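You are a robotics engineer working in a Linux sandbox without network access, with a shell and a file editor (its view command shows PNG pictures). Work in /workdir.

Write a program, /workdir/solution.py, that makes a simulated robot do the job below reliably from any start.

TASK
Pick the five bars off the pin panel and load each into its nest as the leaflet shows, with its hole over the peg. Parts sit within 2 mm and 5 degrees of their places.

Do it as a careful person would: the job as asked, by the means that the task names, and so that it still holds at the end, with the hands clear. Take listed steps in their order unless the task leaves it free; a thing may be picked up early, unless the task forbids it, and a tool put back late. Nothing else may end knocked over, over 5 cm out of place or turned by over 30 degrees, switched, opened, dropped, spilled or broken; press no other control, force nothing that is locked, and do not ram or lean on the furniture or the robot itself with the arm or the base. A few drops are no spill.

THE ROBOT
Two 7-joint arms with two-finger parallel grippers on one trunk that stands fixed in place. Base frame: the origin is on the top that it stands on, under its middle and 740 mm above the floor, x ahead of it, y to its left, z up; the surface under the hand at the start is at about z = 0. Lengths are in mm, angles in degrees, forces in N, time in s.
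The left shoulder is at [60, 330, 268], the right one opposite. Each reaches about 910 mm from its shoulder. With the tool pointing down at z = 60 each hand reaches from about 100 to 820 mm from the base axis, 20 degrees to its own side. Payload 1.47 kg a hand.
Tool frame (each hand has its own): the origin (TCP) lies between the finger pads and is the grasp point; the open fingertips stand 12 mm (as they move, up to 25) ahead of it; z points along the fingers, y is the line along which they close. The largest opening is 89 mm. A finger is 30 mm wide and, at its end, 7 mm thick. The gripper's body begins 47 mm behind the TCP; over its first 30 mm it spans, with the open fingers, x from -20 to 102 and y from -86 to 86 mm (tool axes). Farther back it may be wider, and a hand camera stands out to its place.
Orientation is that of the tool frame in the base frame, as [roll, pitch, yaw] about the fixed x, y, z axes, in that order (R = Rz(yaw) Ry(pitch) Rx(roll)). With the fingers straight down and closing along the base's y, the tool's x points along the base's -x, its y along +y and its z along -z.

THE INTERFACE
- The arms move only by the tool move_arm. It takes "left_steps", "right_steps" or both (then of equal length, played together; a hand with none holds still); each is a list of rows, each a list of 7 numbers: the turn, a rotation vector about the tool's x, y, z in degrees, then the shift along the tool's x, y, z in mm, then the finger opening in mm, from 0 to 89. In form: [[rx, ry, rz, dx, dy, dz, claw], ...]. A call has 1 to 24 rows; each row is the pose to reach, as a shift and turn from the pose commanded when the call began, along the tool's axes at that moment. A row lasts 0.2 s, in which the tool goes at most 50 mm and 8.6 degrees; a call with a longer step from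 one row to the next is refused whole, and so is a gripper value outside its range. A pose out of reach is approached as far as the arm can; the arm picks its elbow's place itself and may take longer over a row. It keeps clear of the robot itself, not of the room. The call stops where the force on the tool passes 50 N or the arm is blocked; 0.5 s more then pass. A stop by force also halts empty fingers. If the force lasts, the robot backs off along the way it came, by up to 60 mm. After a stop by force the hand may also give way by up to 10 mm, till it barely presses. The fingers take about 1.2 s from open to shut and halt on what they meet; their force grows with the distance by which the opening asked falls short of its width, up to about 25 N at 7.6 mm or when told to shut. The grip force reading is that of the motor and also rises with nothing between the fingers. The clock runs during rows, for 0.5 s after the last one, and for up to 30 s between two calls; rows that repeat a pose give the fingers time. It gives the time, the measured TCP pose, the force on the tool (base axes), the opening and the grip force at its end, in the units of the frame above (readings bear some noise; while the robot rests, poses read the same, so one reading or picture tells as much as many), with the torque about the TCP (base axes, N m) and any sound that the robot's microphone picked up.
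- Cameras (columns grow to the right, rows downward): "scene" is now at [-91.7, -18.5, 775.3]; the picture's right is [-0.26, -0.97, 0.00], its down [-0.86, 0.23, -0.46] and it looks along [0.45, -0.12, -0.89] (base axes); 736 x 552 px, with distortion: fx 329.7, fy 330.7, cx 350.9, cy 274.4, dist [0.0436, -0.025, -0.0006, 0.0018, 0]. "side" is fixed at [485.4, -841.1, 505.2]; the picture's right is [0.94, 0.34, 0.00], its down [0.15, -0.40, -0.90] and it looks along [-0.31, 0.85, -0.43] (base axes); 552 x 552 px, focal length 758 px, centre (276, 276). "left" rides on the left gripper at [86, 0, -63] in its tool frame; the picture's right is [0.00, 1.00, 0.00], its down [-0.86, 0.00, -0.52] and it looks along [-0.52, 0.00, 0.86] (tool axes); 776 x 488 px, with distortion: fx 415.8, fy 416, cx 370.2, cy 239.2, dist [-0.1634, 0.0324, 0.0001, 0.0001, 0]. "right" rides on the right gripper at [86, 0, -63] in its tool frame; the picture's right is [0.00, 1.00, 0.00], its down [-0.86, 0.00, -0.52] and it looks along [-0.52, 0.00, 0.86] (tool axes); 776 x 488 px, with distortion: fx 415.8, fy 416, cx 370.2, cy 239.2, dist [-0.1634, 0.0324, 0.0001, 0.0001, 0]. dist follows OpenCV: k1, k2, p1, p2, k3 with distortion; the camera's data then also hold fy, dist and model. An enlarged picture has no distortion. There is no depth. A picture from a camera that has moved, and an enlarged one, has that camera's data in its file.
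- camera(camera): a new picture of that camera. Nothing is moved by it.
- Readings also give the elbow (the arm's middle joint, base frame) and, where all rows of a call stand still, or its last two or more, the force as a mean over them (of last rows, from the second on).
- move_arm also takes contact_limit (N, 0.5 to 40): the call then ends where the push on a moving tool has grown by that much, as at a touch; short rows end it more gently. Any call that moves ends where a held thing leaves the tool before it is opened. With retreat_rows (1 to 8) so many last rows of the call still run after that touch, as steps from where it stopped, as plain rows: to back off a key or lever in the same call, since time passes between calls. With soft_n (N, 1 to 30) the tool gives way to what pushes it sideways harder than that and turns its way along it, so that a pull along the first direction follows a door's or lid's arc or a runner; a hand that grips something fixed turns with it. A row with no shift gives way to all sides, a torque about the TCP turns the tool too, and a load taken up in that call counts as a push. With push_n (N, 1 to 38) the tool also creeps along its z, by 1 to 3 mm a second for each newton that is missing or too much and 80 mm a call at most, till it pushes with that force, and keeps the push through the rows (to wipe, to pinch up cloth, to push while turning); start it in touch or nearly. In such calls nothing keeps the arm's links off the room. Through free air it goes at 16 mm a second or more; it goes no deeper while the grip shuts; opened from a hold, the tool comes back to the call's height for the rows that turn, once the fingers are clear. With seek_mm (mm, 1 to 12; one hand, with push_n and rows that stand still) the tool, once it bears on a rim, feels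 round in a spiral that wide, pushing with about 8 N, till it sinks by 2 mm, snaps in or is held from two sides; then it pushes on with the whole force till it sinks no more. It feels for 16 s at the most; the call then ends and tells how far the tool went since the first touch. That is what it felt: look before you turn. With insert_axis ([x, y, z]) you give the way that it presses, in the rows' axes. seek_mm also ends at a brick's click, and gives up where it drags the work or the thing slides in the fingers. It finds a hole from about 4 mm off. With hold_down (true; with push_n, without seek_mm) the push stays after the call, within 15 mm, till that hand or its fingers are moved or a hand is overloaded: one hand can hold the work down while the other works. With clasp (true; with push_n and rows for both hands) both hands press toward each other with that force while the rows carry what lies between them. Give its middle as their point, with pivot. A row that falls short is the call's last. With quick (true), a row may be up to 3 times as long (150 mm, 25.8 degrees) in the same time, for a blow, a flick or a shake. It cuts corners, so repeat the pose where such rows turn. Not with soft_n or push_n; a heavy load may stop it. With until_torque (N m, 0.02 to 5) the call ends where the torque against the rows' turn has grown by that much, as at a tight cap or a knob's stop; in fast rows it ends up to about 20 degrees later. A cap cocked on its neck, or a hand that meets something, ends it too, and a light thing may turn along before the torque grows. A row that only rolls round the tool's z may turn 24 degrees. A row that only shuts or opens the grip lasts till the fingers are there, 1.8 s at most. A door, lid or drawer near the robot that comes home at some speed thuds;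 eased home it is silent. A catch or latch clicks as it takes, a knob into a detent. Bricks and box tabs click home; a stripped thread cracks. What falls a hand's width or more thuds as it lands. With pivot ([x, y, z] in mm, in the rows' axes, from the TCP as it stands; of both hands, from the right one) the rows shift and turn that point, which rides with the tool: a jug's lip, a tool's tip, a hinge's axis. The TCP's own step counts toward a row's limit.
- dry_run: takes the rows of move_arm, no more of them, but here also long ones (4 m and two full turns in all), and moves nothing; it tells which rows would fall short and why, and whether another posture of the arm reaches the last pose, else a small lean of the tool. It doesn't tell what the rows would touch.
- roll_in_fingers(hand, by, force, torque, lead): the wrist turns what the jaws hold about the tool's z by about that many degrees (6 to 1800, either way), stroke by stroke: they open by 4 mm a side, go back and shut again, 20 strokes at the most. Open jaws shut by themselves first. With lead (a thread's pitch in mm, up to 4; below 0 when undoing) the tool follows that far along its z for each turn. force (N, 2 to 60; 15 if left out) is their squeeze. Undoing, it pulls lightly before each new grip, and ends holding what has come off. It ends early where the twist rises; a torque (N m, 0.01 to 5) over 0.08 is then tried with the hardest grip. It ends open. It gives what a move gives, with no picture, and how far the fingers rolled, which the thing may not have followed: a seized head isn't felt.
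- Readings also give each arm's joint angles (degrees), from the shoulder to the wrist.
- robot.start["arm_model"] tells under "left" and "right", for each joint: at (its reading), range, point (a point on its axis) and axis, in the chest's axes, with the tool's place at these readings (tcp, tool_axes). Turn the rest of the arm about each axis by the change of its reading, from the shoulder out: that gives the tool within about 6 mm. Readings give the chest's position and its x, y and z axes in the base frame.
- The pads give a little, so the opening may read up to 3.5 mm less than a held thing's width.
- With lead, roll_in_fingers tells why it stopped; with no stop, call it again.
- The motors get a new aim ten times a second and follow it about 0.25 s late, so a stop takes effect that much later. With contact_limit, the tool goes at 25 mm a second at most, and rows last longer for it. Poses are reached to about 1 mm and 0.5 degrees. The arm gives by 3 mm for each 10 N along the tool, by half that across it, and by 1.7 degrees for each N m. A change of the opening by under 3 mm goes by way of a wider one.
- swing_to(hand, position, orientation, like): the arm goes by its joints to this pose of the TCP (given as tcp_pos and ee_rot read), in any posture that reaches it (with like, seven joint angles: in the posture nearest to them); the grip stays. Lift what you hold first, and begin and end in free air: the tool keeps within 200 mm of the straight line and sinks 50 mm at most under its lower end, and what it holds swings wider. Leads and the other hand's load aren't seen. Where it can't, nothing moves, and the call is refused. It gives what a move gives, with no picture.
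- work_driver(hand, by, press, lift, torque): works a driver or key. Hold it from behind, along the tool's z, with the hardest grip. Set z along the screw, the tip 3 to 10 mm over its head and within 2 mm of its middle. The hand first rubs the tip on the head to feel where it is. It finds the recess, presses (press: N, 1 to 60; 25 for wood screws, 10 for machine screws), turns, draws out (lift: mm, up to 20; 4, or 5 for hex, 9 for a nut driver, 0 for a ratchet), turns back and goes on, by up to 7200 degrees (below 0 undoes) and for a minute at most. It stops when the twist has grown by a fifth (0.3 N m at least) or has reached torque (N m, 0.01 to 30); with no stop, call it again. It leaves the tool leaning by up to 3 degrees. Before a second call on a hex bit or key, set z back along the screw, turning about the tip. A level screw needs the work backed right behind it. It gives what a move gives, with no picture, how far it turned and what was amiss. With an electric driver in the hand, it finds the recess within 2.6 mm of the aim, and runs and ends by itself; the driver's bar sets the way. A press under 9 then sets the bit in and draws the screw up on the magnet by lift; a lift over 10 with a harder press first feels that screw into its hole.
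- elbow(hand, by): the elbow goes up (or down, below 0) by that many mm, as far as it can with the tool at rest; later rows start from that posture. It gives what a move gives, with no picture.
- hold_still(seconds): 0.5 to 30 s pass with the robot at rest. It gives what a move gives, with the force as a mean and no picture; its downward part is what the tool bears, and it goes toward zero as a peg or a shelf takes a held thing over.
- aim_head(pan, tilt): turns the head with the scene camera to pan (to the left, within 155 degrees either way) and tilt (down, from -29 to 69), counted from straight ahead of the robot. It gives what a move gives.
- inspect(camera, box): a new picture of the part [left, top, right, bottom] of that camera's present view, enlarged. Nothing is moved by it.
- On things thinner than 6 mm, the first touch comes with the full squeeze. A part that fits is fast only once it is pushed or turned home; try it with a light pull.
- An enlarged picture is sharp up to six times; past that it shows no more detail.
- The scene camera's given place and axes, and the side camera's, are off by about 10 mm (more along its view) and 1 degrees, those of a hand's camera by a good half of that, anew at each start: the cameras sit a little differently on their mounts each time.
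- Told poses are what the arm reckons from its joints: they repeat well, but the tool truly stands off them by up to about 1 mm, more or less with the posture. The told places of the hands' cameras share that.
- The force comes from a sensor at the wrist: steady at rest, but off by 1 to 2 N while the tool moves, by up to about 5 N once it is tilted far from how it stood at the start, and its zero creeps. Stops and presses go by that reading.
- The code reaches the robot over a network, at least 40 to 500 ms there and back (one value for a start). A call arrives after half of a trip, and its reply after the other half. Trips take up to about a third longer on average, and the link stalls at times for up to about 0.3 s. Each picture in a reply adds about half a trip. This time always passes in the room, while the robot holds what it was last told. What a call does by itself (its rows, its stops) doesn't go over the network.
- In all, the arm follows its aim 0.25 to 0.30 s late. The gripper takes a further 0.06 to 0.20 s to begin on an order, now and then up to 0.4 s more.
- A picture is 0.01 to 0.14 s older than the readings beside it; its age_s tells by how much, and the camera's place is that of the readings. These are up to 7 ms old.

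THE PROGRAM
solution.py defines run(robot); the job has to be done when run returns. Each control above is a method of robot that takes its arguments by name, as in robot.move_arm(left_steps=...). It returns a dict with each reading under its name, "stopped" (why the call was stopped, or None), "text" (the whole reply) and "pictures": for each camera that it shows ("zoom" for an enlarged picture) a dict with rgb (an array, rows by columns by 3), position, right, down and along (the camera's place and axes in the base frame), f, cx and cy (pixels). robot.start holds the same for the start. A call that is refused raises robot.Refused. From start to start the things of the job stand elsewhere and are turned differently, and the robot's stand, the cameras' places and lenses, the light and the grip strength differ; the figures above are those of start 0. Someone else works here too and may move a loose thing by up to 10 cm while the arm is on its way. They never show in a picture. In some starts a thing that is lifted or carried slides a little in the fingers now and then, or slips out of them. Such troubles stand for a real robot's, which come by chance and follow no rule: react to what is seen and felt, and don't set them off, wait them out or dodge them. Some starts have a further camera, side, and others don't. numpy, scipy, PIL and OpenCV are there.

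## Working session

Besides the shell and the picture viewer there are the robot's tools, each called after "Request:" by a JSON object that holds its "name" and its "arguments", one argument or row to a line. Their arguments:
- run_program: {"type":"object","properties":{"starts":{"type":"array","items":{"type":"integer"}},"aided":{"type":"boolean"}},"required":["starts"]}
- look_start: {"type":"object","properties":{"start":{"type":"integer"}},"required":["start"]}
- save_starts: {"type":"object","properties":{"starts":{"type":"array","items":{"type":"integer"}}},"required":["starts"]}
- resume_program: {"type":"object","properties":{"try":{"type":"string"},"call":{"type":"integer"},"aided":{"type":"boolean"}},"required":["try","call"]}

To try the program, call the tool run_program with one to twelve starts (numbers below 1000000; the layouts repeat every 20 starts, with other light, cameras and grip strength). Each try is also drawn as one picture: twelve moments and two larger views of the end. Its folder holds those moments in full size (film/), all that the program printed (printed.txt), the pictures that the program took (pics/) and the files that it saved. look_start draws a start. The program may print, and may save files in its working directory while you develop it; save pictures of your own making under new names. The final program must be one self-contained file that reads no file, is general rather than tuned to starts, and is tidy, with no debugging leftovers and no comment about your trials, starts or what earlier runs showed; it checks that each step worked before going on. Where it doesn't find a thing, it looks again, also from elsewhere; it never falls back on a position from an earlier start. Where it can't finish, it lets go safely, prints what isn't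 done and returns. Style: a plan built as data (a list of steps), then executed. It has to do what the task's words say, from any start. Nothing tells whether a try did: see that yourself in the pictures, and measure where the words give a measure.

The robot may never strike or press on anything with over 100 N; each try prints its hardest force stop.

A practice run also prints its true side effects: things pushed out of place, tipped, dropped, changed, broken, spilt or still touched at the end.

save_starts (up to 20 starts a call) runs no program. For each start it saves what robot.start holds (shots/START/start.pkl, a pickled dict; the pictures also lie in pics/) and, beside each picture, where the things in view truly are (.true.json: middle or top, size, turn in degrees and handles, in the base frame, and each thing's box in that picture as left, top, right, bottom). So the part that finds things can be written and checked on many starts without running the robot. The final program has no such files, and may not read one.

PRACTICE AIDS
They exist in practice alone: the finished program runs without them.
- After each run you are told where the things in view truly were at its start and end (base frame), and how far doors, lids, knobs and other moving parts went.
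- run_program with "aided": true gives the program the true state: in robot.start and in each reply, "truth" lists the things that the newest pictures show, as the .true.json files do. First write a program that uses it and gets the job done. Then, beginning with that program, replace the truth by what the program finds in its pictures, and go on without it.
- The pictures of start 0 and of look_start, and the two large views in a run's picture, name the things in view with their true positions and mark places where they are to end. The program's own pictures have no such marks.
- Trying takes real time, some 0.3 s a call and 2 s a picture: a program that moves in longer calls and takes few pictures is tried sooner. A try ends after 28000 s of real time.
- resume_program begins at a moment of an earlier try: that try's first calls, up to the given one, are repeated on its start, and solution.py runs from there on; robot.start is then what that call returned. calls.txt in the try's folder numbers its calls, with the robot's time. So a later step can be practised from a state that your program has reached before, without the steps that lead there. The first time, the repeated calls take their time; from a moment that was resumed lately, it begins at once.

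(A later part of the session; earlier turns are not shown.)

```bash
cd /workdir && wc -l src/*.py dev/*.py && cat src/10_head.py src/20_parts.py
```

```text
    80 src/10_head.py
    89 src/20_parts.py
   176 src/30_view.py
   168 src/40_bars.py
   171 src/50_bench.py
   128 src/60_arm.py
    52 src/65_grips.py
   372 src/70_job.py
  1236 dev/S.py
    50 dev/ba0.py
    29 dev/base.py
    28 dev/base2.py
    21 dev/cam.py
    12 dev/j.py
    10 dev/k2.py
    33 dev/kin.py
     9 dev/kv.py
    10 dev/lib.py
    17 dev/lm.py
    11 dev/m1.py
    13 dev/mont.py
    24 dev/rep.py
     8 dev/run_full.py
     8 dev/run_survey.py
    24 dev/t1.py
    19 dev/t10.py
    16 dev/t11.py
    21 dev/t2.py
    21 dev/t3.py
    13 dev/t4.py
    35 dev/t5.py
     9 dev/t6.py
    16 dev/t7.py
    17 dev/t8.py
    34 dev/t9.py
    37 dev/tail_rec.py
  3017 total
"""Load the five drilled bars from the pin panel into their nests, as the leaflet shows.

The right hand does the work. Its camera is calibrated on the number discs and screws of the panel
and the fixture, and every later picture is tied to the same marks, so that a bar and its place are
always measured against each other. Lengths are in mm, angles in degrees, poses are 4 x 4 matrices.
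"""
from collections import namedtuple
from copy import copy
from itertools import product

import cv2
import numpy as np
from scipy.optimize import least_squares, linear_sum_assignment
from scipy.spatial.transform import Rotation


class Setback(Exception):
    """A step did not work out; it may be tried again."""


class Blocked(Setback):
    """A bar cannot be taken as things lie now."""


# ---------------------------------------------------------------- geometry

def frame(xyz=(0, 0, 0), yaw=0.0, pitch=0.0, roll=0.0):
    pose = np.eye(4)
    pose[:3, :3] = Rotation.from_euler("xyz", [roll, pitch, yaw], degrees=True).as_matrix()
    pose[:3, 3] = xyz
    return pose


def small(change):
    """The pose made of a shift and a rotation vector."""
    pose = np.eye(4)
    pose[:3, :3] = Rotation.from_rotvec(change[3:], degrees=True).as_matrix()
    pose[:3, 3] = change[:3]
    return pose


def between(start, end):
    """Shift and rotation vector that lead from one pose to another, in the axes of the first."""
    step = np.linalg.inv(start) @ end
    return np.r_[step[:3, 3], Rotation.from_matrix(step[:3, :3]).as_rotvec(degrees=True)]


def put(pose, points):
    return np.asarray(points, float) @ pose[:3, :3].T + pose[:3, 3]


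def local(pose, points):
    return (np.asarray(points, float) - pose[:3, 3]) @ pose[:3, :3]


def raised(pose, by):
    return frame((0, 0, by)) @ pose


def heading(pose):
    return np.degrees(np.arctan2(pose[1, 0], pose[0, 0]))


def wrap(angle):
    return (angle + 180) % 360 - 180


def unit(vectors):
    return vectors / (np.linalg.norm(vectors, axis=-1, keepdims=True) + 1e-9)


def lattice(xs, ys, zs):
    return np.stack(np.meshgrid(xs, ys, zs, indexing="ij"), -1).reshape(-1, 3).astype(float)


def pointing_down(xyz, yaw, lean=0.0):
    """Tool pose whose camera faces along yaw; a positive lean makes it look more steeply down."""
    return frame(xyz, yaw) @ np.diag([-1.0, 1, -1, 1]) @ frame(pitch=lean)


# ---------------------------------------------------------------- the parts' shapes
# A part's frame stands on the bench: x away from the reader of its numbers, y to the reader's left.
# A bar's frame is at its middle, with x toward the hole.

BAR_HALF = np.array([35.0, 6.5, 3.0])
HOLE_X, HOLE_RADIUS = 27.0, 2.65
STATIONS = np.array([120.0, 60.0, 0.0, -60.0, -120.0])
BAR_HULL = lattice(np.linspace(-35, 35, 15), [-6.5, 6.5], [-3, 3])
PANEL_TOP, REST_TOP, NEST_FLOOR, PEG_HEIGHT = 24.0, 31.0, 46.0, 8.0
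SHEET_LEAN, SHEET_HALF_WIDTH, SHEET_HEIGHT = 30.0, 210.0, 266.0
SHEET = frame(pitch=SHEET_LEAN - 90)
PLAN_Y, PLAN_DISC_X, PLAN_BAR_X = -31.5 - 34.8 * np.arange(5), 35.0, 72.0

# A part is known by its marks, by points where it is light, and by areas that have at most a given
# share of that light. Its blocks are (x, y, half length, half width, top).
Mark = namedtuple("Mark", "pose radius kind")
Part = namedtuple("Part", "marks light dark blocks")
ROW = np.arange(-150, 151, 30)

PANEL = Part(
    marks=[Mark(frame((-55, y, PANEL_TOP)), 9.45, "disc") for y in STATIONS]
    + [Mark(frame((x, y, 24.6)), 1.6, "screw") for x in (-52, 32) for y in (-146, 146)],
    light=np.r_[lattice([-12, 12, 42], np.add.outer(STATIONS, [-15, 15, 30]).ravel(), [PANEL_TOP]),
                lattice([-55], ROW[::2], [PANEL_TOP])],
    dark=[(lattice([-95, 65], ROW, [10]), 0.7)]
    + [(lattice([-50, -25, 0, 20, 40], [170 * end, 180 * end], [15]), 0.7) for end in (-1, 1)],
    blocks=[(-10, 0, 58, 158, PANEL_TOP)] + [(x, y, 3, 13.8, 37) for x in (-26, 26) for y in STATIONS])

FIXTURE = Part(
    marks=[Mark(frame((-61.2, y, 20.1), pitch=-36), 10.4, "disc") for y in STATIONS]
    + [Mark(frame((9 * s, y + 14 * s, 32.6)), 1.6, "screw") for y in STATIONS for s in (-1, 1)]
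    + [Mark(frame((x, y, 28.6)), 1.6, "screw") for x in (-36, 38) for y in (-150, 150)],
    light=lattice([-60, -50, -20, -10, 0, 10, 20, 30], ROW[::2], [27]),
    dark=[(lattice([-6, 0, 6], np.r_[STATIONS - 14, STATIONS + 14], [32]), 0.5), (lattice([-95, 72], ROW, [10]), 0.7)]
    + [(lattice([-62, -52, 0, 50], [170 * end, 180 * end], [20]), 0.7) for end in (-1, 1)],
    blocks=[(-10, 0, 62, 158, 28)] + [(0, y, 45, 21, 32) for y in STATIONS]
    + [(x, y, 10.5, 12.5, NEST_FLOOR + PEG_HEIGHT) for x in (-30.5, 30.5) for y in STATIONS])

LEAFLET = Part(
    marks=[Mark(SHEET @ frame((x + dx * k, y + dy * k, 0)), 5.8, "disc") for k in range(5)
           for x, y, dx, dy in ((64, 171, -5.4, -32), (PLAN_DISC_X, PLAN_Y[0], 0, -34.8), (200, 171, -5.4, -32))],
    light=put(SHEET, lattice([14, 145], np.arange(-180, 181, 30), [0])),
    dark=[(put(SHEET, lattice([66, 78], np.r_[PLAN_Y - 8, PLAN_Y + 8], [0])), 0.7), (lattice([-14], ROW, [0]), 0.8)],
    blocks=[])

PARTS = {"panel": PANEL, "fixture": FIXTURE, "leaflet": LEAFLET}
LEAFLET_BERTH = 3.0
MAST_BLOCKS = [(0, 0, 45, 45, 90), (-15, 0, 88, 27, 118), (-25, 0, 40, 22, 450)]

# The gripper, in the tool frame.
CAMERA = frame((86.15, 0, -63.2), yaw=90, roll=-31.12)
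FINGER_HALF_WIDTH, FINGER_THIN, FINGER_THICK, FINGER_STEP = 15.5, 7.2, 14.0, 7.0
WRIST_BEHIND, WRIST_ROOM, EASY_TWIST = 247.0, 195.0, 148.0
WIDE_OPEN = 89.0


def fingertip(opening):
    """How far the fingertips stand ahead of the TCP."""
    return np.interp(opening, [0, 13, 22, 35, 50, 70, 89], [24.7, 24.7, 24.4, 23.4, 21.6, 17.6, 12.0])


def finger_boxes(opening):
    """Corners of the thin and thick part of each finger, and of its knuckle."""
    inner, tip = opening / 2, fingertip(opening)
    shapes = ((FINGER_HALF_WIDTH, 0, FINGER_THIN, tip - 45, tip),
              (10, FINGER_THIN, FINGER_THICK, tip - 45, tip - FINGER_STEP),
              (15, 2, 32, -47, tip - 32))
    return [lattice([-x, x], [side * (inner + y0), side * (inner + y1)], [z0, z1])
            for side in (-1, 1) for x, y0, y1, z0, z1 in shapes]


def finger_ends(opening):
    """Points on the faces of the fingers that lead when the hand goes down."""
    xs, tip = np.linspace(-FINGER_HALF_WIDTH, FINGER_HALF_WIDTH, 6), fingertip(opening)
    one = np.r_[lattice(xs, opening / 2 + np.array([0, FINGER_THIN]), [tip]),
                lattice(xs[[0, -1]], opening / 2 + np.array([0, FINGER_THIN]), tip - np.array([5, 10, 16])),
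                lattice(np.linspace(-11, 11, 4), [opening / 2 + FINGER_THICK], [tip - FINGER_STEP])]
    return np.r_[one, one * [1, -1, 1]]


def hand_hull(opening):
    """Points on the gripper's body, knuckles, camera and wrist."""
    return np.r_[lattice([-24, 0, 24], np.linspace(-62, 62, 7), [-47, -100]),
                 lattice([-15, 15], [-opening / 2 - 48, opening / 2 + 48], [-35]),
                 lattice([68, 86, 105], [-17, 0, 17], [-50, -95]),
                 lattice([-62], [-18, 18], [-70, -125]),
                 lattice([-50, 0, 50], [-50, 0, 50], [-150, -220, -290])]
```

```bash
cd /workdir && cat src/30_view.py src/40_bars.py
```

```text
# ---------------------------------------------------------------- pictures

class View:
    """A picture with its camera: told is the pose that the robot gives, pose the best estimate."""

    def __init__(self, picture):
        self.rgb = picture["rgb"].astype(np.float32)
        self.focal = np.array([picture["f"], picture.get("fy", picture["f"])], float)
        self.centre = np.array([picture["cx"], picture["cy"]], float) - 0.5
        self.dist = np.array(picture.get("dist", np.zeros(5)), float)
        self.size = np.array(self.rgb.shape[1::-1])
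        self.told = frame(picture["position"])
        axes = np.array([picture["right"], picture["down"], picture["along"]], float).T
        self.told[:3, :3] = Rotation.from_matrix(axes).as_matrix()
        self.pose = self.told
        self.fingers = np.zeros(self.rgb.shape[:2], np.uint8)
        self.tool, self.slack, self.sightings, self.blurred = None, np.zeros(6), [], {}

    def mask_fingers(self, mount, opening):
        self.fingers[:] = 0
        for corners in finger_boxes(opening):
            cv2.fillConvexPoly(self.fingers, cv2.convexHull(np.rint(self.pixels(corners, mount)).astype(np.int32)), 1)

    def pixels(self, points, pose=None):
        p = local(self.pose if pose is None else pose, points)
        depth = np.maximum(p[..., 2], 1.0)
        x, y = np.clip(p[..., 0] / depth, -1.3, 1.3), np.clip(p[..., 1] / depth, -1.1, 1.1)
        k1, k2, p1, p2, k3 = self.dist
        r2 = x * x + y * y
        gain = 1 + r2 * (k1 + r2 * (k2 + r2 * k3))
        bent = np.stack([x * gain + 2 * p1 * x * y + p2 * (r2 + 2 * x * x),
                         y * gain + 2 * p2 * x * y + p1 * (r2 + 2 * y * y)], -1)
        return bent * self.focal + self.centre

    def at_height(self, pixels, z):
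        """The points at height z that these pixels show."""
        flat = (np.asarray(pixels, float) - self.centre) / self.focal
        flat = cv2.undistortPoints(flat.reshape(-1, 1, 2), np.eye(3), self.dist).reshape(-1, 2)
        rays = np.c_[flat, np.ones(len(flat))] @ self.pose[:3, :3].T
        return self.pose[:3, 3] + rays * ((z - self.pose[2, 3]) / np.minimum(rays[:, 2:], -1e-3))

    def shows(self, points):
        """Which points lie in the picture and are not behind a finger."""
        pixels = self.pixels(points)
        inside = np.all((pixels > 2) & (pixels < self.size - 3), axis=-1)
        column, row = np.moveaxis(np.clip(np.rint(pixels), 0, self.size - 1).astype(int), -1, 0)
        return inside & (self.fingers[row, column] == 0)

    def colours(self, points):
        """The colours at a list or a grid of points."""
        pixels = self.pixels(points).astype(np.float32)
        grid = pixels if pixels.ndim == 3 else pixels[None]
        found = cv2.remap(self.rgb, grid, None, cv2.INTER_LINEAR, borderMode=cv2.BORDER_REPLICATE)
        return found if pixels.ndim == 3 else found[0]

    def gradients(self, blur):
        """How the colours change to the right and downward, across a blur of about so many pixels."""
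        blur = max(0.8, round(blur * 2.5) / 2.5)
        if blur not in self.blurred:
            image = cv2.GaussianBlur(self.rgb, (0, 0), blur) * float(np.hypot(blur, 0.7) / 1.2)
            self.blurred[blur] = [cv2.Sobel(image, -1, *order, scale=0.125) for order in ((1, 0), (0, 1))]
        return self.blurred[blur]

    def from_tool(self, mount):
        """The same picture with the tool's frame as its world."""
        view = copy(self)
        view.pose = mount
        return view

    def scale(self, point):
        """Pixels for each mm at a point."""
        return self.focal[0] / max(np.linalg.norm(point - self.pose[:3, 3]), 1.0)


def plane(pose, half_x, half_y, step):
    """A grid of points in a pose's xy plane: rows along y, columns along x."""
    xs, ys = (np.arange(-round(h / step), round(h / step) + 1) * step for h in (half_x, half_y))
    return put(pose, np.stack(np.broadcast_arrays(xs[None], ys[:, None], 0.0), -1))


def redness(rgb):
    return (rgb[..., 0] - (rgb[..., 1] + rgb[..., 2]) / 2) / (rgb[..., 0] + 20)


def red_spots(view):
    """Pixels of the roundish red spots in a picture."""
    red = redness(cv2.GaussianBlur(view.rgb, (0, 0), 1.0))
    mask = cv2.morphologyEx((red > np.median(red) + 0.19).astype(np.uint8), cv2.MORPH_CLOSE, np.ones((3, 3)))
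    spots = []
    for outline in cv2.findContours(mask, cv2.RETR_EXTERNAL, cv2.CHAIN_APPROX_NONE)[0]:
        middle, sides, _ = cv2.minAreaRect(outline)
        if 2 <= min(sides) and max(sides) < min(3 * min(sides), 110):
            spots.append(middle)
    return np.array(spots).reshape(-1, 2)


def guess_part(view, spots, part):
    """Scored rough poses of a part: its red discs vote, and its light and dark areas judge."""
    discs = np.array([mark.pose[:3, 3] for mark in part.marks if mark.kind == "disc"])
    seen = np.array([view.at_height(spots, z) for z in discs[:, 2]])[..., :2] @ [1, 1j]
    model = discs[:, :2] @ [1, 1j]
    pairings = {}
    for yaw in np.arange(-180, 180, 2.5):
        origins = seen - model[:, None] * np.exp(1j * np.radians(yaw))
        misses = np.abs(origins.reshape(-1, 1, 1) - origins)
        hits = misses.min(2) < 8
        for k in np.flatnonzero(hits.sum(1) >= max(3, 0.45 * len(discs))):
            rows = np.flatnonzero(hits[k])
            pairings[tuple(rows), tuple(misses[k].argmin(1)[rows])] = None
    for rows, columns in pairings:
        a, b = model[list(rows)], seen[rows, columns]
        turn = np.angle(np.sum((b - b.mean()) * np.conj(a - a.mean())))
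        origin = b.mean() - a.mean() * np.exp(1j * turn)
        pose = frame((origin.real, origin.imag, 0), np.degrees(turn))
        areas = [(put(pose, points), level) for points, level in [(part.light, 0.7)] + part.dark]
        blues = [(view.colours(points)[view.shows(points), 2], level) for points, level in areas]
        if len(blues[0][0]) < 12 or sum(len(blue) > 3 for blue, _ in blues) < 3:
            continue
        white = np.percentile(blues[0][0], 70)
        light, *dark = [np.clip((blue / white - level) / 0.25 + 0.5, 0, 1).mean() for blue, level in blues if len(blue) > 3]
        likeness = light - (np.mean(dark) + max(dark)) / 2
        miss = np.abs(a * np.exp(1j * turn) + origin - b).mean()
        if likeness > 0.35:
            yield likeness + 0.5 * len(rows) / len(discs) - 0.03 * miss, pose


def find_parts(view):
    """Rough poses of the parts in a picture. Where two claim one place, the better likeness has it."""
    spots = red_spots(view)
    if len(spots) < 3:
        return {}
    guesses = [(score, name, pose) for name, part in PARTS.items() for score, pose in guess_part(view, spots, part)]
    found = {}
    for _, name, pose in sorted(guesses, key=lambda guess: -guess[0]):
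        if is_new(name, pose, found):
            found[name] = pose
    return found


def is_new(name, pose, found):
    """Whether a part is not among those found, and claims none of their discs."""
    def discs(name, pose):
        return np.array([(pose @ mark.pose)[:2, 3] for mark in PARTS[name].marks if mark.kind == "disc"])

    return name not in found and all(np.linalg.norm(discs(name, pose)[:, None] - discs(*other), axis=2).min() > 35
                                     for other in found.items())


def sight_mark(view, pose, mark, reach):
    """The pixel of a disc's or screw's middle, looked for within reach of its expected pose, or None."""
    if not view.shows(put(pose, lattice([-1, 1], [-1, 1], [0]) * mark.radius)).all():
        return None
    facing = pose[:3, 2] @ unit(view.pose[:3, 3] - pose[:3, 3])
    if facing < 0.35 or view.scale(pose[:3, 3]) * mark.radius < 1.7:
        return None
    step = mark.radius / 10
    outer = mark.radius * (1.25 if mark.kind == "disc" else 1.8)
    rgb = view.colours(plane(pose, outer + reach, outer + reach, step))
    image = redness(rgb) if mark.kind == "disc" else -rgb.mean(2)
    r = np.linalg.norm(plane(np.eye(4), outer, outer, step), axis=2)
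    template = np.clip((mark.radius - r) / (2 * step), -1, 1).astype(np.float32)
    used = ((r < outer) & ((r > 0.78 * mark.radius) | (mark.kind == "screw"))).astype(np.float32)
    match = np.nan_to_num(cv2.matchTemplate(image, template, cv2.TM_CCOEFF_NORMED, mask=used), posinf=0, neginf=0)
    row, column = np.unravel_index(match.argmax(), match.shape)
    if match[row, column] < 0.8 or not (0 < row < len(match) - 1 and 0 < column < len(match) - 1):
        return None
    offset = np.array([column + summit(*match[row, column - 1:column + 2]),
                       row + summit(*match[row - 1:row + 2, column])]) - (len(match) - 1) / 2
    return view.pixels(put(pose, np.r_[offset * step, 0]))


def summit(before, top, after):
    """Where the parabola through three neighbouring values peaks."""
    return np.clip(0.5 * (before - after) / np.minimum(before - 2 * top + after, -1e-9), -0.5, 0.5)


# ---------------------------------------------------------------- bars in pictures

HALF_TURN = frame(yaw=180)
# Against the panel's grey: the logarithms of red and of blue over green, and the share of its brightness.
LOOKS = {"red": (1.05, -0.08, 0.45), "brass": (0.15, -0.65, 0.8), "blue": (-0.58, 0.65, 0.45),
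         "black": (-0.03, 0.03, 0.33), "steel": (-0.04, 0.0, 1.0)}


def bar_edges():
    """Short pieces of a bar's edges and of its hole's rims: points, directions, and the faces they part."""
    (half_x, half_y, half_z), (ex, ey, ez) = BAR_HALF - 0.1, np.eye(3)
    steps, pieces = np.linspace(-1, 1, 4)[:, None], []
    for up in (-1, 1):
        for side in (-1, 1):
            pieces += [((x, side * half_y, up * half_z) + 4.2 * steps * ex, ex, up * ez * 13, side * ey * 6, 1.0)
                       for x in np.linspace(-28.5, 28.5, 6)]
            pieces += [((side * half_x, y, up * half_z) + 2 * steps * ey, ey, up * ez * 13, side * ex * 6, 1.0)
                       for y in (-2.8, 2.8)]
        for angles in np.radians(np.arange(0, 360, 22.5)).reshape(4, 4, 1):
            out, round_ = np.cos(angles) * ex + np.sin(angles) * ey, np.cos(angles) * ey - np.sin(angles) * ex
            pieces.append(((HOLE_X, 0, up * half_z) + HOLE_RADIUS * out, round_, up * ez * 13, 0 * ez, 0.7))
    return (np.array([p[0] for p in pieces]), np.array([np.broadcast_to(p[1], (4, 3)) for p in pieces]),
            np.array([p[2:4] for p in pieces]), np.array([p[4] for p in pieces]))


EDGE_POINTS, EDGE_WAYS, EDGE_FACES, EDGE_WEIGHTS = bar_edges()
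IS_RIM = ~EDGE_FACES[:, 1].any(1)


def strength(gradient):
    return np.log1p(np.sqrt(np.sum(gradient * gradient, axis=-1)) / 1.5)


def bar_guesses(view, middle, radius):
    """(score, pose) of the bar-like outlines whose top lies at the middle's height, within radius of it."""
    step, size = 1.3, 2 * round((radius + 45) / 1.3) + 1
    grid = plane(frame(middle), radius + 45, radius + 45, step)
    photo = cv2.GaussianBlur(view.colours(grid), (0, 0), 0.6)
    usable = view.shows(grid) & (np.linalg.norm(grid - middle, axis=2) < radius)
    best, best_yaw = np.zeros((2, size, size), np.float32)

    def at(image, *places):
        return [np.roll(image, (-y, -x), (0, 1)) for x, y in places]

    for yaw in np.arange(0, 180, 4):
        turn = cv2.getRotationMatrix2D((size // 2, size // 2), float(yaw), 1)
        turned = cv2.warpAffine(photo, turn, (size, size))
        along, across = (cv2.Sobel(turned, -1, *order, scale=0.125) for order in ((1, 0), (0, 1)))
        sides = cv2.blur(cv2.dilate(strength(cv2.blur(across, (11, 1))), np.ones((3, 1))), (41, 1))
        ends = cv2.dilate(strength(cv2.blur(along, (1, 7))), np.ones((1, 5)))
        hole = cv2.dilate(strength(cv2.blur(turned, (3, 3)) - cv2.blur(turned, (9, 7))), np.ones((3, 3)))
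        rough = cv2.blur(strength(np.abs(along) + np.abs(across)), (35, 5))
        sides, ends = at(sides, (0, -5), (0, 5)), at(ends, (-27, 0), (27, 0))
        score = (np.minimum(*sides) + 0.25 * sum(sides) + 0.3 * np.minimum(*ends) + 0.15 * sum(ends)
                 + 0.4 * np.maximum(*at(hole, (-21, 0), (21, 0))) - 2 * rough)
        score = cv2.warpAffine(score, turn, (size, size), flags=cv2.WARP_INVERSE_MAP | cv2.INTER_LINEAR) * usable
        best_yaw[score > best] = yaw
        best = np.maximum(best, score)
    peaks = np.argwhere((best == cv2.dilate(best, np.ones((9, 9)))) & (best > 1.5))
    return [(best[r, c], frame(grid[r, c] - (0, 0, BAR_HALF[2]), best_yaw[r, c])) for r, c in peaks]


def edge_weights(view, bar):
    """How much each piece of edge counts in a view: nothing if it is turned away or hidden."""
    toward = unit(local(bar, view.pose[:3, 3]) - EDGE_POINTS.mean(1))
    widest = np.einsum("pfk,pk->pf", EDGE_FACES, toward).max(1) * view.scale(bar[:3, 3])
    return EDGE_WEIGHTS * np.clip(widest / 2 - 0.5, 0, 1) * view.shows(put(bar, EDGE_POINTS)).all(1)


def edge_strengths(view, bar, changes, used, blur):
    """For each change of a bar's pose, the contrast across the used pieces of edge, blurred by so many mm."""
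    points = put(bar, EDGE_POINTS[used])
    ways = unit(view.pixels(put(bar, EDGE_POINTS[used] + 0.1 * EDGE_WAYS[used])) - view.pixels(points))
    turns = Rotation.from_rotvec(changes[:, 3:], degrees=True).as_matrix()
    moved = EDGE_POINTS[used].reshape(-1, 3) @ turns.transpose(0, 2, 1) + changes[:, None, :3]
    pixels = view.pixels(put(bar, moved)).astype(np.float32)
    right, down = (cv2.remap(image, pixels, None, cv2.INTER_CUBIC).reshape(len(changes), -1, 4, 3)
                   for image in view.gradients(blur * view.scale(bar[:3, 3])))
    return strength((down * ways[..., :1] - right * ways[..., 1:]).mean(2))


def edge_scores(views, bar, changes, blur, rims=True):
    scores = np.zeros(len(changes))
    for view in views:
        weight = edge_weights(view, bar) * (rims | ~IS_RIM)
        if weight.any():
            scores += edge_strengths(view, bar, changes, weight > 0, blur) @ weight[weight > 0]
    return scores


def fit_bar(views, guess, spread, rims=True):
    """The pose that lays a bar's edges best on the pictures'. spread: how far off the guess may be."""
    random, spread = np.random.default_rng(0), np.asarray(spread, float)
    bar = guess
    scatter = np.diag(spread ** 2)
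    for blur, rounds in ((1.2, 5), (0.7, 6), (0.35, 8)):
        so_far, mean = between(guess, bar), np.zeros(6)
        scatter += np.diag(np.minimum(spread, blur * np.array([0.4, 0.4, 0.6, 3, 1.3, 0.8])) ** 2)
        for _ in range(rounds):
            draws = mean + random.standard_normal((250, 6)) @ np.linalg.cholesky(scatter).T
            scores = edge_scores(views, bar, draws, blur, rims) - 0.2 * np.sum(((so_far + draws) / spread) ** 2, axis=1)
            best = draws[np.argsort(-scores)[:25]]
            scatter = 0.25 * scatter + 0.75 * (best - mean).T @ (best - mean) / len(best)
            mean = best.mean(0)
        bar = bar @ small(mean)
    return bar


def best_of(views, bars, changes, blur):
    """Of all these changes to each of these poses, the outcome whose edges show best."""
    scores = np.array([edge_scores(views, bar, changes, blur) for bar in bars])
    which, change = np.unravel_index(scores.argmax(), scores.shape)
    return bars[which] @ small(changes[change])


def settle_bar(views, guess, spread):
    """Fit a guess that may be shifted along its length, and may have the hole at either end."""
    bar = fit_bar(views, guess, spread, rims=False)
    slides = np.outer(np.arange(-20, 20.1, 0.5), np.eye(6)[0])
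    return fit_bar(views, best_of(views, [bar, bar @ HALF_TURN], slides, 0.7), np.minimum(spread, (1.5, 1, 1.5, 2, 2, 1)))


def support(views, bar):
    """The share of a bar's outline, as far as it is in view, at whose upper or lower edge a picture has one."""
    sharp, shown = 0.0, 0.0
    for view in views:
        used = (edge_weights(view, bar) > 0.5) & ~IS_RIM
        if used.any():
            on, *beside = edge_strengths(view, bar, np.outer([0, -1.5, 1.5], [1, 1, 0, 0, 0, 0]), used, 0.5)
            found = np.zeros(len(used))
            found[used] = np.clip((on - np.mean(beside, axis=0)) / 0.5, 0, 1)
            sharp += found.reshape(2, -1).max(0).sum()
            shown += used.reshape(2, -1).any(0).sum()
    return sharp / max(shown, 8)


def hole_evidence(views, bar):
    """How much more the colours vary at the hole's place than at the same place at the other end."""
    ratios = []
    for view in views:
        up = np.sign(local(bar, view.pose[:3, 3])[2]) * BAR_HALF[2]
        grids = [plane(bar @ frame((x, 0, up)), 4, 4, 0.5) for x in (HOLE_X, -HOLE_X)]
        patches = [cv2.GaussianBlur(view.colours(grid), (0, 0), 1.2)[view.shows(grid)] for grid in grids]
        if min(map(len, patches)) > 150:
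            hole, plain = (patch.var(0).sum() + 2 for patch in patches)
            ratios.append(0.5 * np.log(hole / plain))
    return np.mean(ratios) if ratios else 0.0


def is_bar(views, bar):
    return support(views, bar) > 0.72 and hole_evidence(views, bar) > 0.6


def colour_misfits(views, strip, white):
    """How unlike each of the bars' colours a strip of points looks. Glare pales, so the fullest view counts."""
    seen = np.array([np.median(view.colours(strip)[view.shows(strip)], axis=0) + 1
                     for view in views if view.shows(strip).mean() > 0.3]) / white
    tints = np.log(seen[:, [0, 2]] / seen[:, [1]])
    looks = np.r_[tints[np.linalg.norm(tints, axis=1).argmax()], 0.5 * np.log(seen.mean(1).min())]
    return {colour: np.linalg.norm(looks - (*tint, 0.5 * np.log(shade))) for colour, (*tint, shade) in LOOKS.items()}


def match_colours(misfits, colours):
    """Which of the seen things each of these colours is, for those that fit any."""
    table = np.array([[misfit[colour] for misfit in misfits] for colour in colours]).reshape(len(colours), -1)
    return {colours[i]: j for i, j in zip(*linear_sum_assignment(np.minimum(table, 0.6) ** 2)) if table[i, j] < 0.55}
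```

```bash
cd /workdir && cat src/50_bench.py src/60_arm.py src/65_grips.py
```

```text
# ---------------------------------------------------------------- what is known of the bench

class Bench:
    """The poses of the parts and bars, and how the hand camera truly sits on the tool."""

    TOOL_SLACK = np.array([0.4, 0.4, 0.4, 0.08, 0.08, 0.08])
    MOUNT_SLACK = np.array([6.0, 6.0, 6.0, 0.8, 0.8, 0.8])
    PART_SLACK = np.array([50.0, 50.0, 0.5, 10.0])

    def __init__(self):
        self.parts, self.bars = {}, {}
        self.mount_error = np.zeros(6)
        self.survey = []
        self.head_pan = 0.0
        self.white = np.ones(3)

    @property
    def mount(self):
        return CAMERA @ small(self.mount_error)

    def sight(self, view, names, reaches):
        """(part, point on it, pixel) of every mark that is found within its kind's reach."""
        sightings = []
        for name in names:
            for mark in PARTS[name].marks:
                if mark.kind in reaches:
                    pixel = sight_mark(view, self.parts[name] @ mark.pose, mark, reaches[mark.kind])
                    if pixel is not None:
                        sightings.append((name, mark.pose[:3, 3], pixel))
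        return sightings

    def tie(self, view, calibrating=False):
        """Correct a hand picture's pose by the marks in it; when calibrating, the mount and parts too."""
        names = [name for name in ("panel", "fixture") if name in self.parts]
        if calibrating and view not in self.survey:
            self.survey.append(view)
        for reaches in ({"disc": 22}, {"disc": 3, "screw": 2.5}) if calibrating else ({"disc": 3, "screw": 2},):
            view.sightings = self.sight(view, names, reaches)
            self.adjust(self.survey if calibrating else [view], names if calibrating else [])

    def adjust(self, views, free_parts):
        """Bundle adjustment of the views' poses and, if parts are free, of those and the mount."""
        shared = 6 + 4 * len(free_parts) if free_parts else 0
        start = np.concatenate(([self.mount_error] if shared else [])
                               + [np.r_[self.parts[n][:3, 3], heading(self.parts[n])] for n in free_parts]
                               + [view.slack for view in views])
        part_start = start[6:shared].reshape(-1, 4) * [1, 1, 0, 1]

        def unpack(x):
            placed = x[6:shared].reshape(-1, 4)
            parts = {**self.parts, **{n: frame(p[:3], p[3]) for n, p in zip(free_parts, placed)}}
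            return (x[:6] if shared else self.mount_error), placed, parts, x[shared:].reshape(-1, 6)

        def misfit(x):
            error, placed, parts, slacks = unpack(x)
            mount = CAMERA @ small(error)
            terms = [error / self.MOUNT_SLACK, (placed - part_start) / self.PART_SLACK, slacks / self.TOOL_SLACK]
            for view, slack in zip(views, slacks):
                if view.sightings:
                    points = [put(parts[name], point) for name, point, _ in view.sightings]
                    off = view.pixels(points, view.tool @ small(slack) @ mount) - [s[2] for s in view.sightings]
                    terms.append(off / 0.25 / (1 + (off / 0.5) ** 2) ** 0.25)
            return np.concatenate([term.ravel() for term in terms])

        self.mount_error, _, self.parts, slacks = unpack(least_squares(misfit, start, x_scale="jac", max_nfev=30).x)
        for view, slack in zip(views, slacks):
            view.slack, view.pose = slack, view.tool @ small(slack) @ self.mount

    def spans(self, name):
        """Whether the survey has seen marks at both ends of a part, so that no station is miscounted."""
        ys = [point[1] for view in self.survey for part, point, _ in view.sightings if part == name]
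        return len(ys) >= 8 and min(ys) < -100 and max(ys) > 100

    def fit_leaflet(self, view):
        """Set the leaflet's pose by its printed discs in this view; False if too few of them show."""
        for reach in (10, 3):
            sightings = self.sight(view, ["leaflet"], {"disc": reach})
            if len(sightings) < 6:
                return False
            points, pixels = (np.array([s[k] for s in sightings]) for k in (1, 2))
            pose = self.parts["leaflet"]
            fit = least_squares(lambda x: (view.pixels(put(frame((*x[:2], 0), x[2]), points)) - pixels).ravel(),
                                [*pose[:2, 3], heading(pose)], loss="soft_l1")
            self.parts["leaflet"] = frame((*fit.x[:2], 0), fit.x[2])
        return True

    def read_plan(self, view):
        """The nest of each colour, from the leaflet's drawing of the loaded fixture; None if it is unclear."""
        sheet, strips = self.parts["leaflet"] @ SHEET, []
        for y in PLAN_Y:
            pixel = sight_mark(view, sheet @ frame((PLAN_DISC_X, y, 0)), LEAFLET.marks[0], 4)
            strips.append(plane(sheet @ frame((PLAN_BAR_X, y, 0)), 8, 1.5, 0.5))
            if pixel is None or not view.shows(strips[-1]).all():
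                return None
        paper = put(self.parts["leaflet"], LEAFLET.light)
        white = 0.75 * np.median(view.colours(paper)[view.shows(paper)], axis=0)
        plan = match_colours([colour_misfits([view], strip, white) for strip in strips], list(LOOKS))
        return plan if len(plan) == len(LOOKS) else None

    def find_bars(self, views, middle, radius, tops, spread):
        """Note the poses of the missing bars that these views show near a place, with their tops at such heights."""
        missing = [colour for colour in LOOKS if colour not in self.bars]
        guesses = [guess for view, top in product(views, tops) for guess in bar_guesses(view, (*middle[:2], top), radius)]
        tried, found, misfits, matches = [], [], [], {}
        for _, guess in sorted(guesses, key=lambda guess: -guess[0]):
            if len(matches) == len(missing) or len(tried) >= 10 + len(missing):
                break
            if (self.is_taken(guess, found) or not self.could_lie(guess)
                    or any(np.linalg.norm(between(guess, other)) < 6 for other in tried)):
                continue
            tried.append(guess)
            bar = settle_bar(views, guess, spread)
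            if is_bar(views, bar) and not self.is_taken(bar, found):
                found.append(bar)
                misfits.append(colour_misfits(views, plane(raised(bar, BAR_HALF[2]), 21, 2, 1.0), self.white))
                matches = match_colours(misfits, missing)
        self.bars.update({colour: found[k] for colour, k in matches.items()})

    def is_taken(self, pose, found):
        """Whether a pose lies along a bar that is known already."""
        ends = put(pose, [[-20, 0, 0], [20, 0, 0]])
        return any(np.all(np.abs(local(bar, ends)[:, :2]) < (60, 10)) for bar in [*self.bars.values(), *found])

    def could_lie(self, bar):
        """Whether a bar at about this pose would be neither sunk in the things nor afloat above them."""
        under = self.heights(put(bar, BAR_HULL))
        return under.min() - 7 < bar[2, 3] - BAR_HALF[2] < under.max() + 8

    def nest(self, number):
        return self.parts["fixture"] @ frame((0, STATIONS[number], NEST_FLOOR + BAR_HALF[2]))

    def free_cradles(self, colour):
        """The poses in which a bar could be laid on the panel's rests."""
        cradles = [self.parts["panel"] @ frame((x, y, REST_TOP + BAR_HALF[2]), yaw)
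                   for x, y, yaw in product((0, -5, 5), STATIONS, (0, 180))]
        others = [bar for other, bar in self.bars.items() if other != colour]
        return [cradle for cradle in cradles
                if not any(np.all(np.abs(local(cradle, put(bar, BAR_HULL))[:, :2]) < (39, 9), axis=1).any() for bar in others)]

    def heights(self, points, margin=0.0, without=None):
        """How high the things reach under these points, if each is grown sideways by margin."""
        groups = [(pose, PARTS[name].blocks) for name, pose in self.parts.items()]
        groups.append((frame(yaw=self.head_pan), MAST_BLOCKS))
        for colour, bar in self.bars.items():
            if colour != without:
                half_y, half_z = np.abs(bar[2, [2, 1]]) @ [[6.5, 3], [3, 6.5]]
                slope, run = bar[2, 0], np.sqrt(1 - bar[2, 0] ** 2)
                slices = [(x * run, 0, 7, half_y, half_z + x * slope + 7 * abs(slope)) for x in range(-28, 29, 14)]
                groups.append((frame(bar[:3, 3], heading(bar)), slices))
        top = np.zeros(points.shape[:-1])
        for pose, blocks in groups:
            x, y, _ = np.moveaxis(local(pose, points), -1, 0)
            left, right, near, far = y.max() + margin, y.min() - margin, x.min() - margin, x.max() + margin
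            for at_x, at_y, half_x, half_y, height in blocks:
                if near - half_x < at_x < far + half_x and right - half_y < at_y < left + half_y:
                    inside = (np.abs(x - at_x) < half_x + margin) & (np.abs(y - at_y) < half_y + margin)
                    top[inside] = np.maximum(top[inside], pose[2, 3] + height)
        if "leaflet" in self.parts:
            x, y, _ = np.moveaxis(local(self.parts["leaflet"], points), -1, 0)
            slope = np.minimum((x + margin + LEAFLET_BERTH) / np.tan(np.radians(SHEET_LEAN)), SHEET_HEIGHT)
            behind = (np.abs(y) < SHEET_HALF_WIDTH + margin + LEAFLET_BERTH) & (x < 200 + margin)
            top = np.where(behind, np.maximum(top, slope), top)
        return top

    def headroom(self, tools, points, margin, without=None):
        """For each tool pose, the least height of these tool points over the things."""
        tools = np.asarray(tools)
        placed = points @ tools[:, :3, :3].transpose(0, 2, 1) + tools[:, None, :3, 3]
        return (placed[..., 2] - self.heights(placed, margin, without)).min(1)


# ---------------------------------------------------------------- moving

def tool_yaw(pose):
    return np.degrees(np.arctan2(-pose[..., 0, 1], pose[..., 1, 1]))


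def in_rows(start, poses, step, turn=7.0):
    """These poses with enough others between them that no row is longer than step or turn."""
    rows = []
    for pose in poses:
        change = between(start, pose)
        count = max(1, int(np.ceil(max(np.linalg.norm(change[:3]) / step, np.linalg.norm(change[3:]) / turn) - 1e-6)))
        rows += [start @ small(change * k / count) for k in range(1, count + 1)]
        start = pose
    return rows


def arc(start, end, turn):
    """Poses along the straight line from start to end, while the tool turns by turn about the vertical."""
    level = [frame(yaw=-tool_yaw(pose)) @ pose for pose in (start, end)]
    tilt = between(*level) * [0, 0, 0, 1, 1, 1]
    shift = end[:3, 3] - start[:3, 3]
    count = int(np.ceil(max(np.linalg.norm(shift) / 28, np.hypot(turn, np.linalg.norm(tilt)) / 6.5, 1)))
    poses = []
    for share in np.arange(1, count + 1) / count:
        pose = frame(yaw=tool_yaw(start) + turn * share) @ level[0] @ small(tilt * share)
        pose[:3, 3] = start[:3, 3] + shift * share
        poses.append(pose)
    return poses


class Arm:
    """One arm. pose is where the tool reads; aim is where it was last told to be."""

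    def __init__(self, robot, side):
        self.robot, self.side = robot, side
        self.base = np.add(robot.start["arm_model"][side]["point"][0], robot.start["chest position"])
        self.read(robot.start)
        self.aim, self.opening = self.pose, self.gap

    def read(self, reply):
        self.pose = frame(reply[self.side + "_tcp_pos"], *reply[self.side + "_ee_rot"][::-1])
        self.gap = reply[self.side + "_finger_gap"]
        self.joints = reply[self.side + "_joint angles"]

    def steps(self, poses):
        rows, before = [], np.zeros(3)
        for pose in poses:
            shift, turn = np.split(between(self.aim, pose), 2)
            before = min(turn, turn - 360 * unit(turn), key=lambda way: np.linalg.norm(way - before))
            rows.append(np.r_[before, shift, self.opening].tolist())
        return {self.side + "_steps": rows}

    def move(self, poses, step=30.0, **options):
        """Go through the poses. Returns None, or why the arm stopped."""
        rows = in_rows(self.aim, poses, step)
        for first in range(0, len(rows), 24):
            batch = rows[first:first + 24]
            reply = self.robot.move_arm(**self.steps(batch), **options)
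            self.read(reply)
            off = between(batch[-1], self.pose)
            if reply["stopped"] or np.linalg.norm(off[:3]) > 4 or np.linalg.norm(off[3:]) > 2:
                self.aim = self.pose
                return reply["stopped"] or "out of reach"
            self.aim = batch[-1] @ small(0.15 * off)
        return None

    def grip(self, opening):
        self.opening = opening
        self.move([self.aim])

    def reaches(self, poses):
        picks = np.unique(np.linspace(0, len(poses) - 1, 24).round().astype(int))
        try:
            return "every row is in reach" in self.robot.dry_run(**self.steps([poses[k] for k in picks]))["text"]
        except self.robot.Refused:
            return False

    def swing(self, pose):
        """Go to a pose by the joints, into the posture with the elbow up. False if the arm cannot."""
        angles = Rotation.from_matrix(pose[:3, :3]).as_euler("xyz", degrees=True)
        upright = [float(self.bearing(pose)), -20, 0, 120, 0, 80, float(self.twist(pose))]
        try:
            reply = self.robot.swing_to(hand=self.side, position=pose[:3, 3].tolist(),
                                        orientation=angles.tolist(), like=upright)
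        except self.robot.Refused:
            return False
        self.read(reply)
        self.aim = self.pose
        return not reply["stopped"]

    def wrist_offset(self, pose):
        """Where the wrist stands from the arm's base, seen from above."""
        return pose[..., :2, 3] - WRIST_BEHIND * pose[..., :2, 2] - self.base[:2]

    def bearing(self, pose):
        return np.angle(self.wrist_offset(pose) @ [1, 1j], deg=True)

    def twist(self, pose):
        """The last joint's angle at a pose, with the elbow up."""
        return wrap(self.bearing(pose) - tool_yaw(pose) + 180)

    def is_easy(self, poses):
        """Which poses keep the wrist clear of the shoulder and the last joint clear of its end."""
        return ((np.linalg.norm(self.wrist_offset(poses), axis=-1) > WRIST_ROOM - 6)
                & (np.abs(self.twist(poses)) < EASY_TWIST + 6))

    def untwisted(self, pose):
        """The pose, turned about the vertical as far as it takes to keep the last joint from its end."""
        excess = self.twist(pose) - np.clip(self.twist(pose), -EASY_TWIST, EASY_TWIST)
        return frame(pose[:3, 3], excess) @ frame(-pose[:3, 3]) @ pose

    def eased(self, pose, share=1.0):
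        """The pose, tipped about the TCP as far as it takes to keep the wrist from the shoulder."""
        out = self.wrist_offset(pose)
        lack = np.clip((WRIST_ROOM - np.linalg.norm(out)) / WRIST_BEHIND, 0, 0.6)
        tip = small(np.r_[0, 0, 0, unit(np.array([-out[1], out[0], 0])) * np.degrees(np.arcsin(lack)) * share])
        eased = tip @ pose
        eased[:3, 3] = pose[:3, 3]
        return eased

    def turn_to(self, pose):
        """The turn about the vertical that leads to a pose without passing the last joint's end."""
        turn = wrap(tool_yaw(pose) - tool_yaw(self.aim))
        last_joint = self.joints[6] + wrap(self.bearing(pose) - self.bearing(self.aim)) - turn
        return turn + 360 * np.round((last_joint - self.twist(pose)) / 360)


# ---------------------------------------------------------------- choosing a grip

Transfer = namedtuple("Transfer", "grasp opening goal")
OPENINGS = (22.0, 18.0)


def all_grasps():
    """Tool poses in a bar's frame, the best first: deep, upright and at the middle."""
    ranked = []
    for facing, lean, along, depth in product((0, 180), np.arange(-18, 19, 3), np.arange(-21, 22, 1.5), (10, 7.5, 5, 4.2, 3.5)):
        tool = pointing_down((along, 0, BAR_HALF[2] - depth), facing, lean) @ frame((0, 0, -fingertip(13)))
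        ranked.append((abs(along) + 0.4 * abs(lean) + 20 / (depth - 2.5) + facing / 1000, tool))
    return np.array([tool for _, tool in sorted(ranked, key=lambda grasp: grasp[0])])


GRASPS = all_grasps()


def usable(bench, arm, colour, tools, opening, margin, among=None):
    """Which of these tool poses the arm takes with ease, with fingers and body clear of all other things."""
    fine = arm.is_easy(tools) & (True if among is None else among)
    for points, aside, above in ((finger_ends(opening), margin, 0.6), (hand_hull(opening), 4, 4)):
        if fine.any():
            fine[fine] = bench.headroom(tools[fine], points, aside, colour) > above
    return fine


def choose_transfer(bench, arm, colour, nest, grasps=GRASPS):
    """How to take a bar and where to: its nest, or else a cradle from which it can be taken there."""
    bar = level(bench.bars[colour])
    cradles = sorted(bench.free_cradles(colour), key=lambda cradle: np.linalg.norm((cradle - bar)[:3, 3]) // 50)
    for margins in ((2.6, 1.6), (0.8,)):
        for goal in [nest] + cradles:
            for margin, opening in product(margins, OPENINGS):
                fine = usable(bench, arm, colour, bar @ grasps, opening, margin)
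                fine = usable(bench, arm, colour, goal @ grasps, opening, margin, fine)
                if fine.any() and (goal is nest or leads_on(bench, arm, colour, goal, nest)):
                    return Transfer(grasps[fine.argmax()], opening, goal)
    return None


def leads_on(bench, arm, colour, cradle, nest):
    fine = usable(bench, arm, colour, cradle @ GRASPS, OPENINGS[-1], 2.6)
    return usable(bench, arm, colour, nest @ GRASPS, OPENINGS[-1], 1.6, fine).any()


def level(bar):
    """A bar's pose without the slight roll and pitch that are errors of measuring."""
    roll, pitch, yaw = Rotation.from_matrix(bar[:3, :3]).as_euler("xyz", degrees=True)
    return frame(bar[:3, 3], yaw, pitch * (abs(pitch) > 2.5), roll * (abs(roll) > 7))
```

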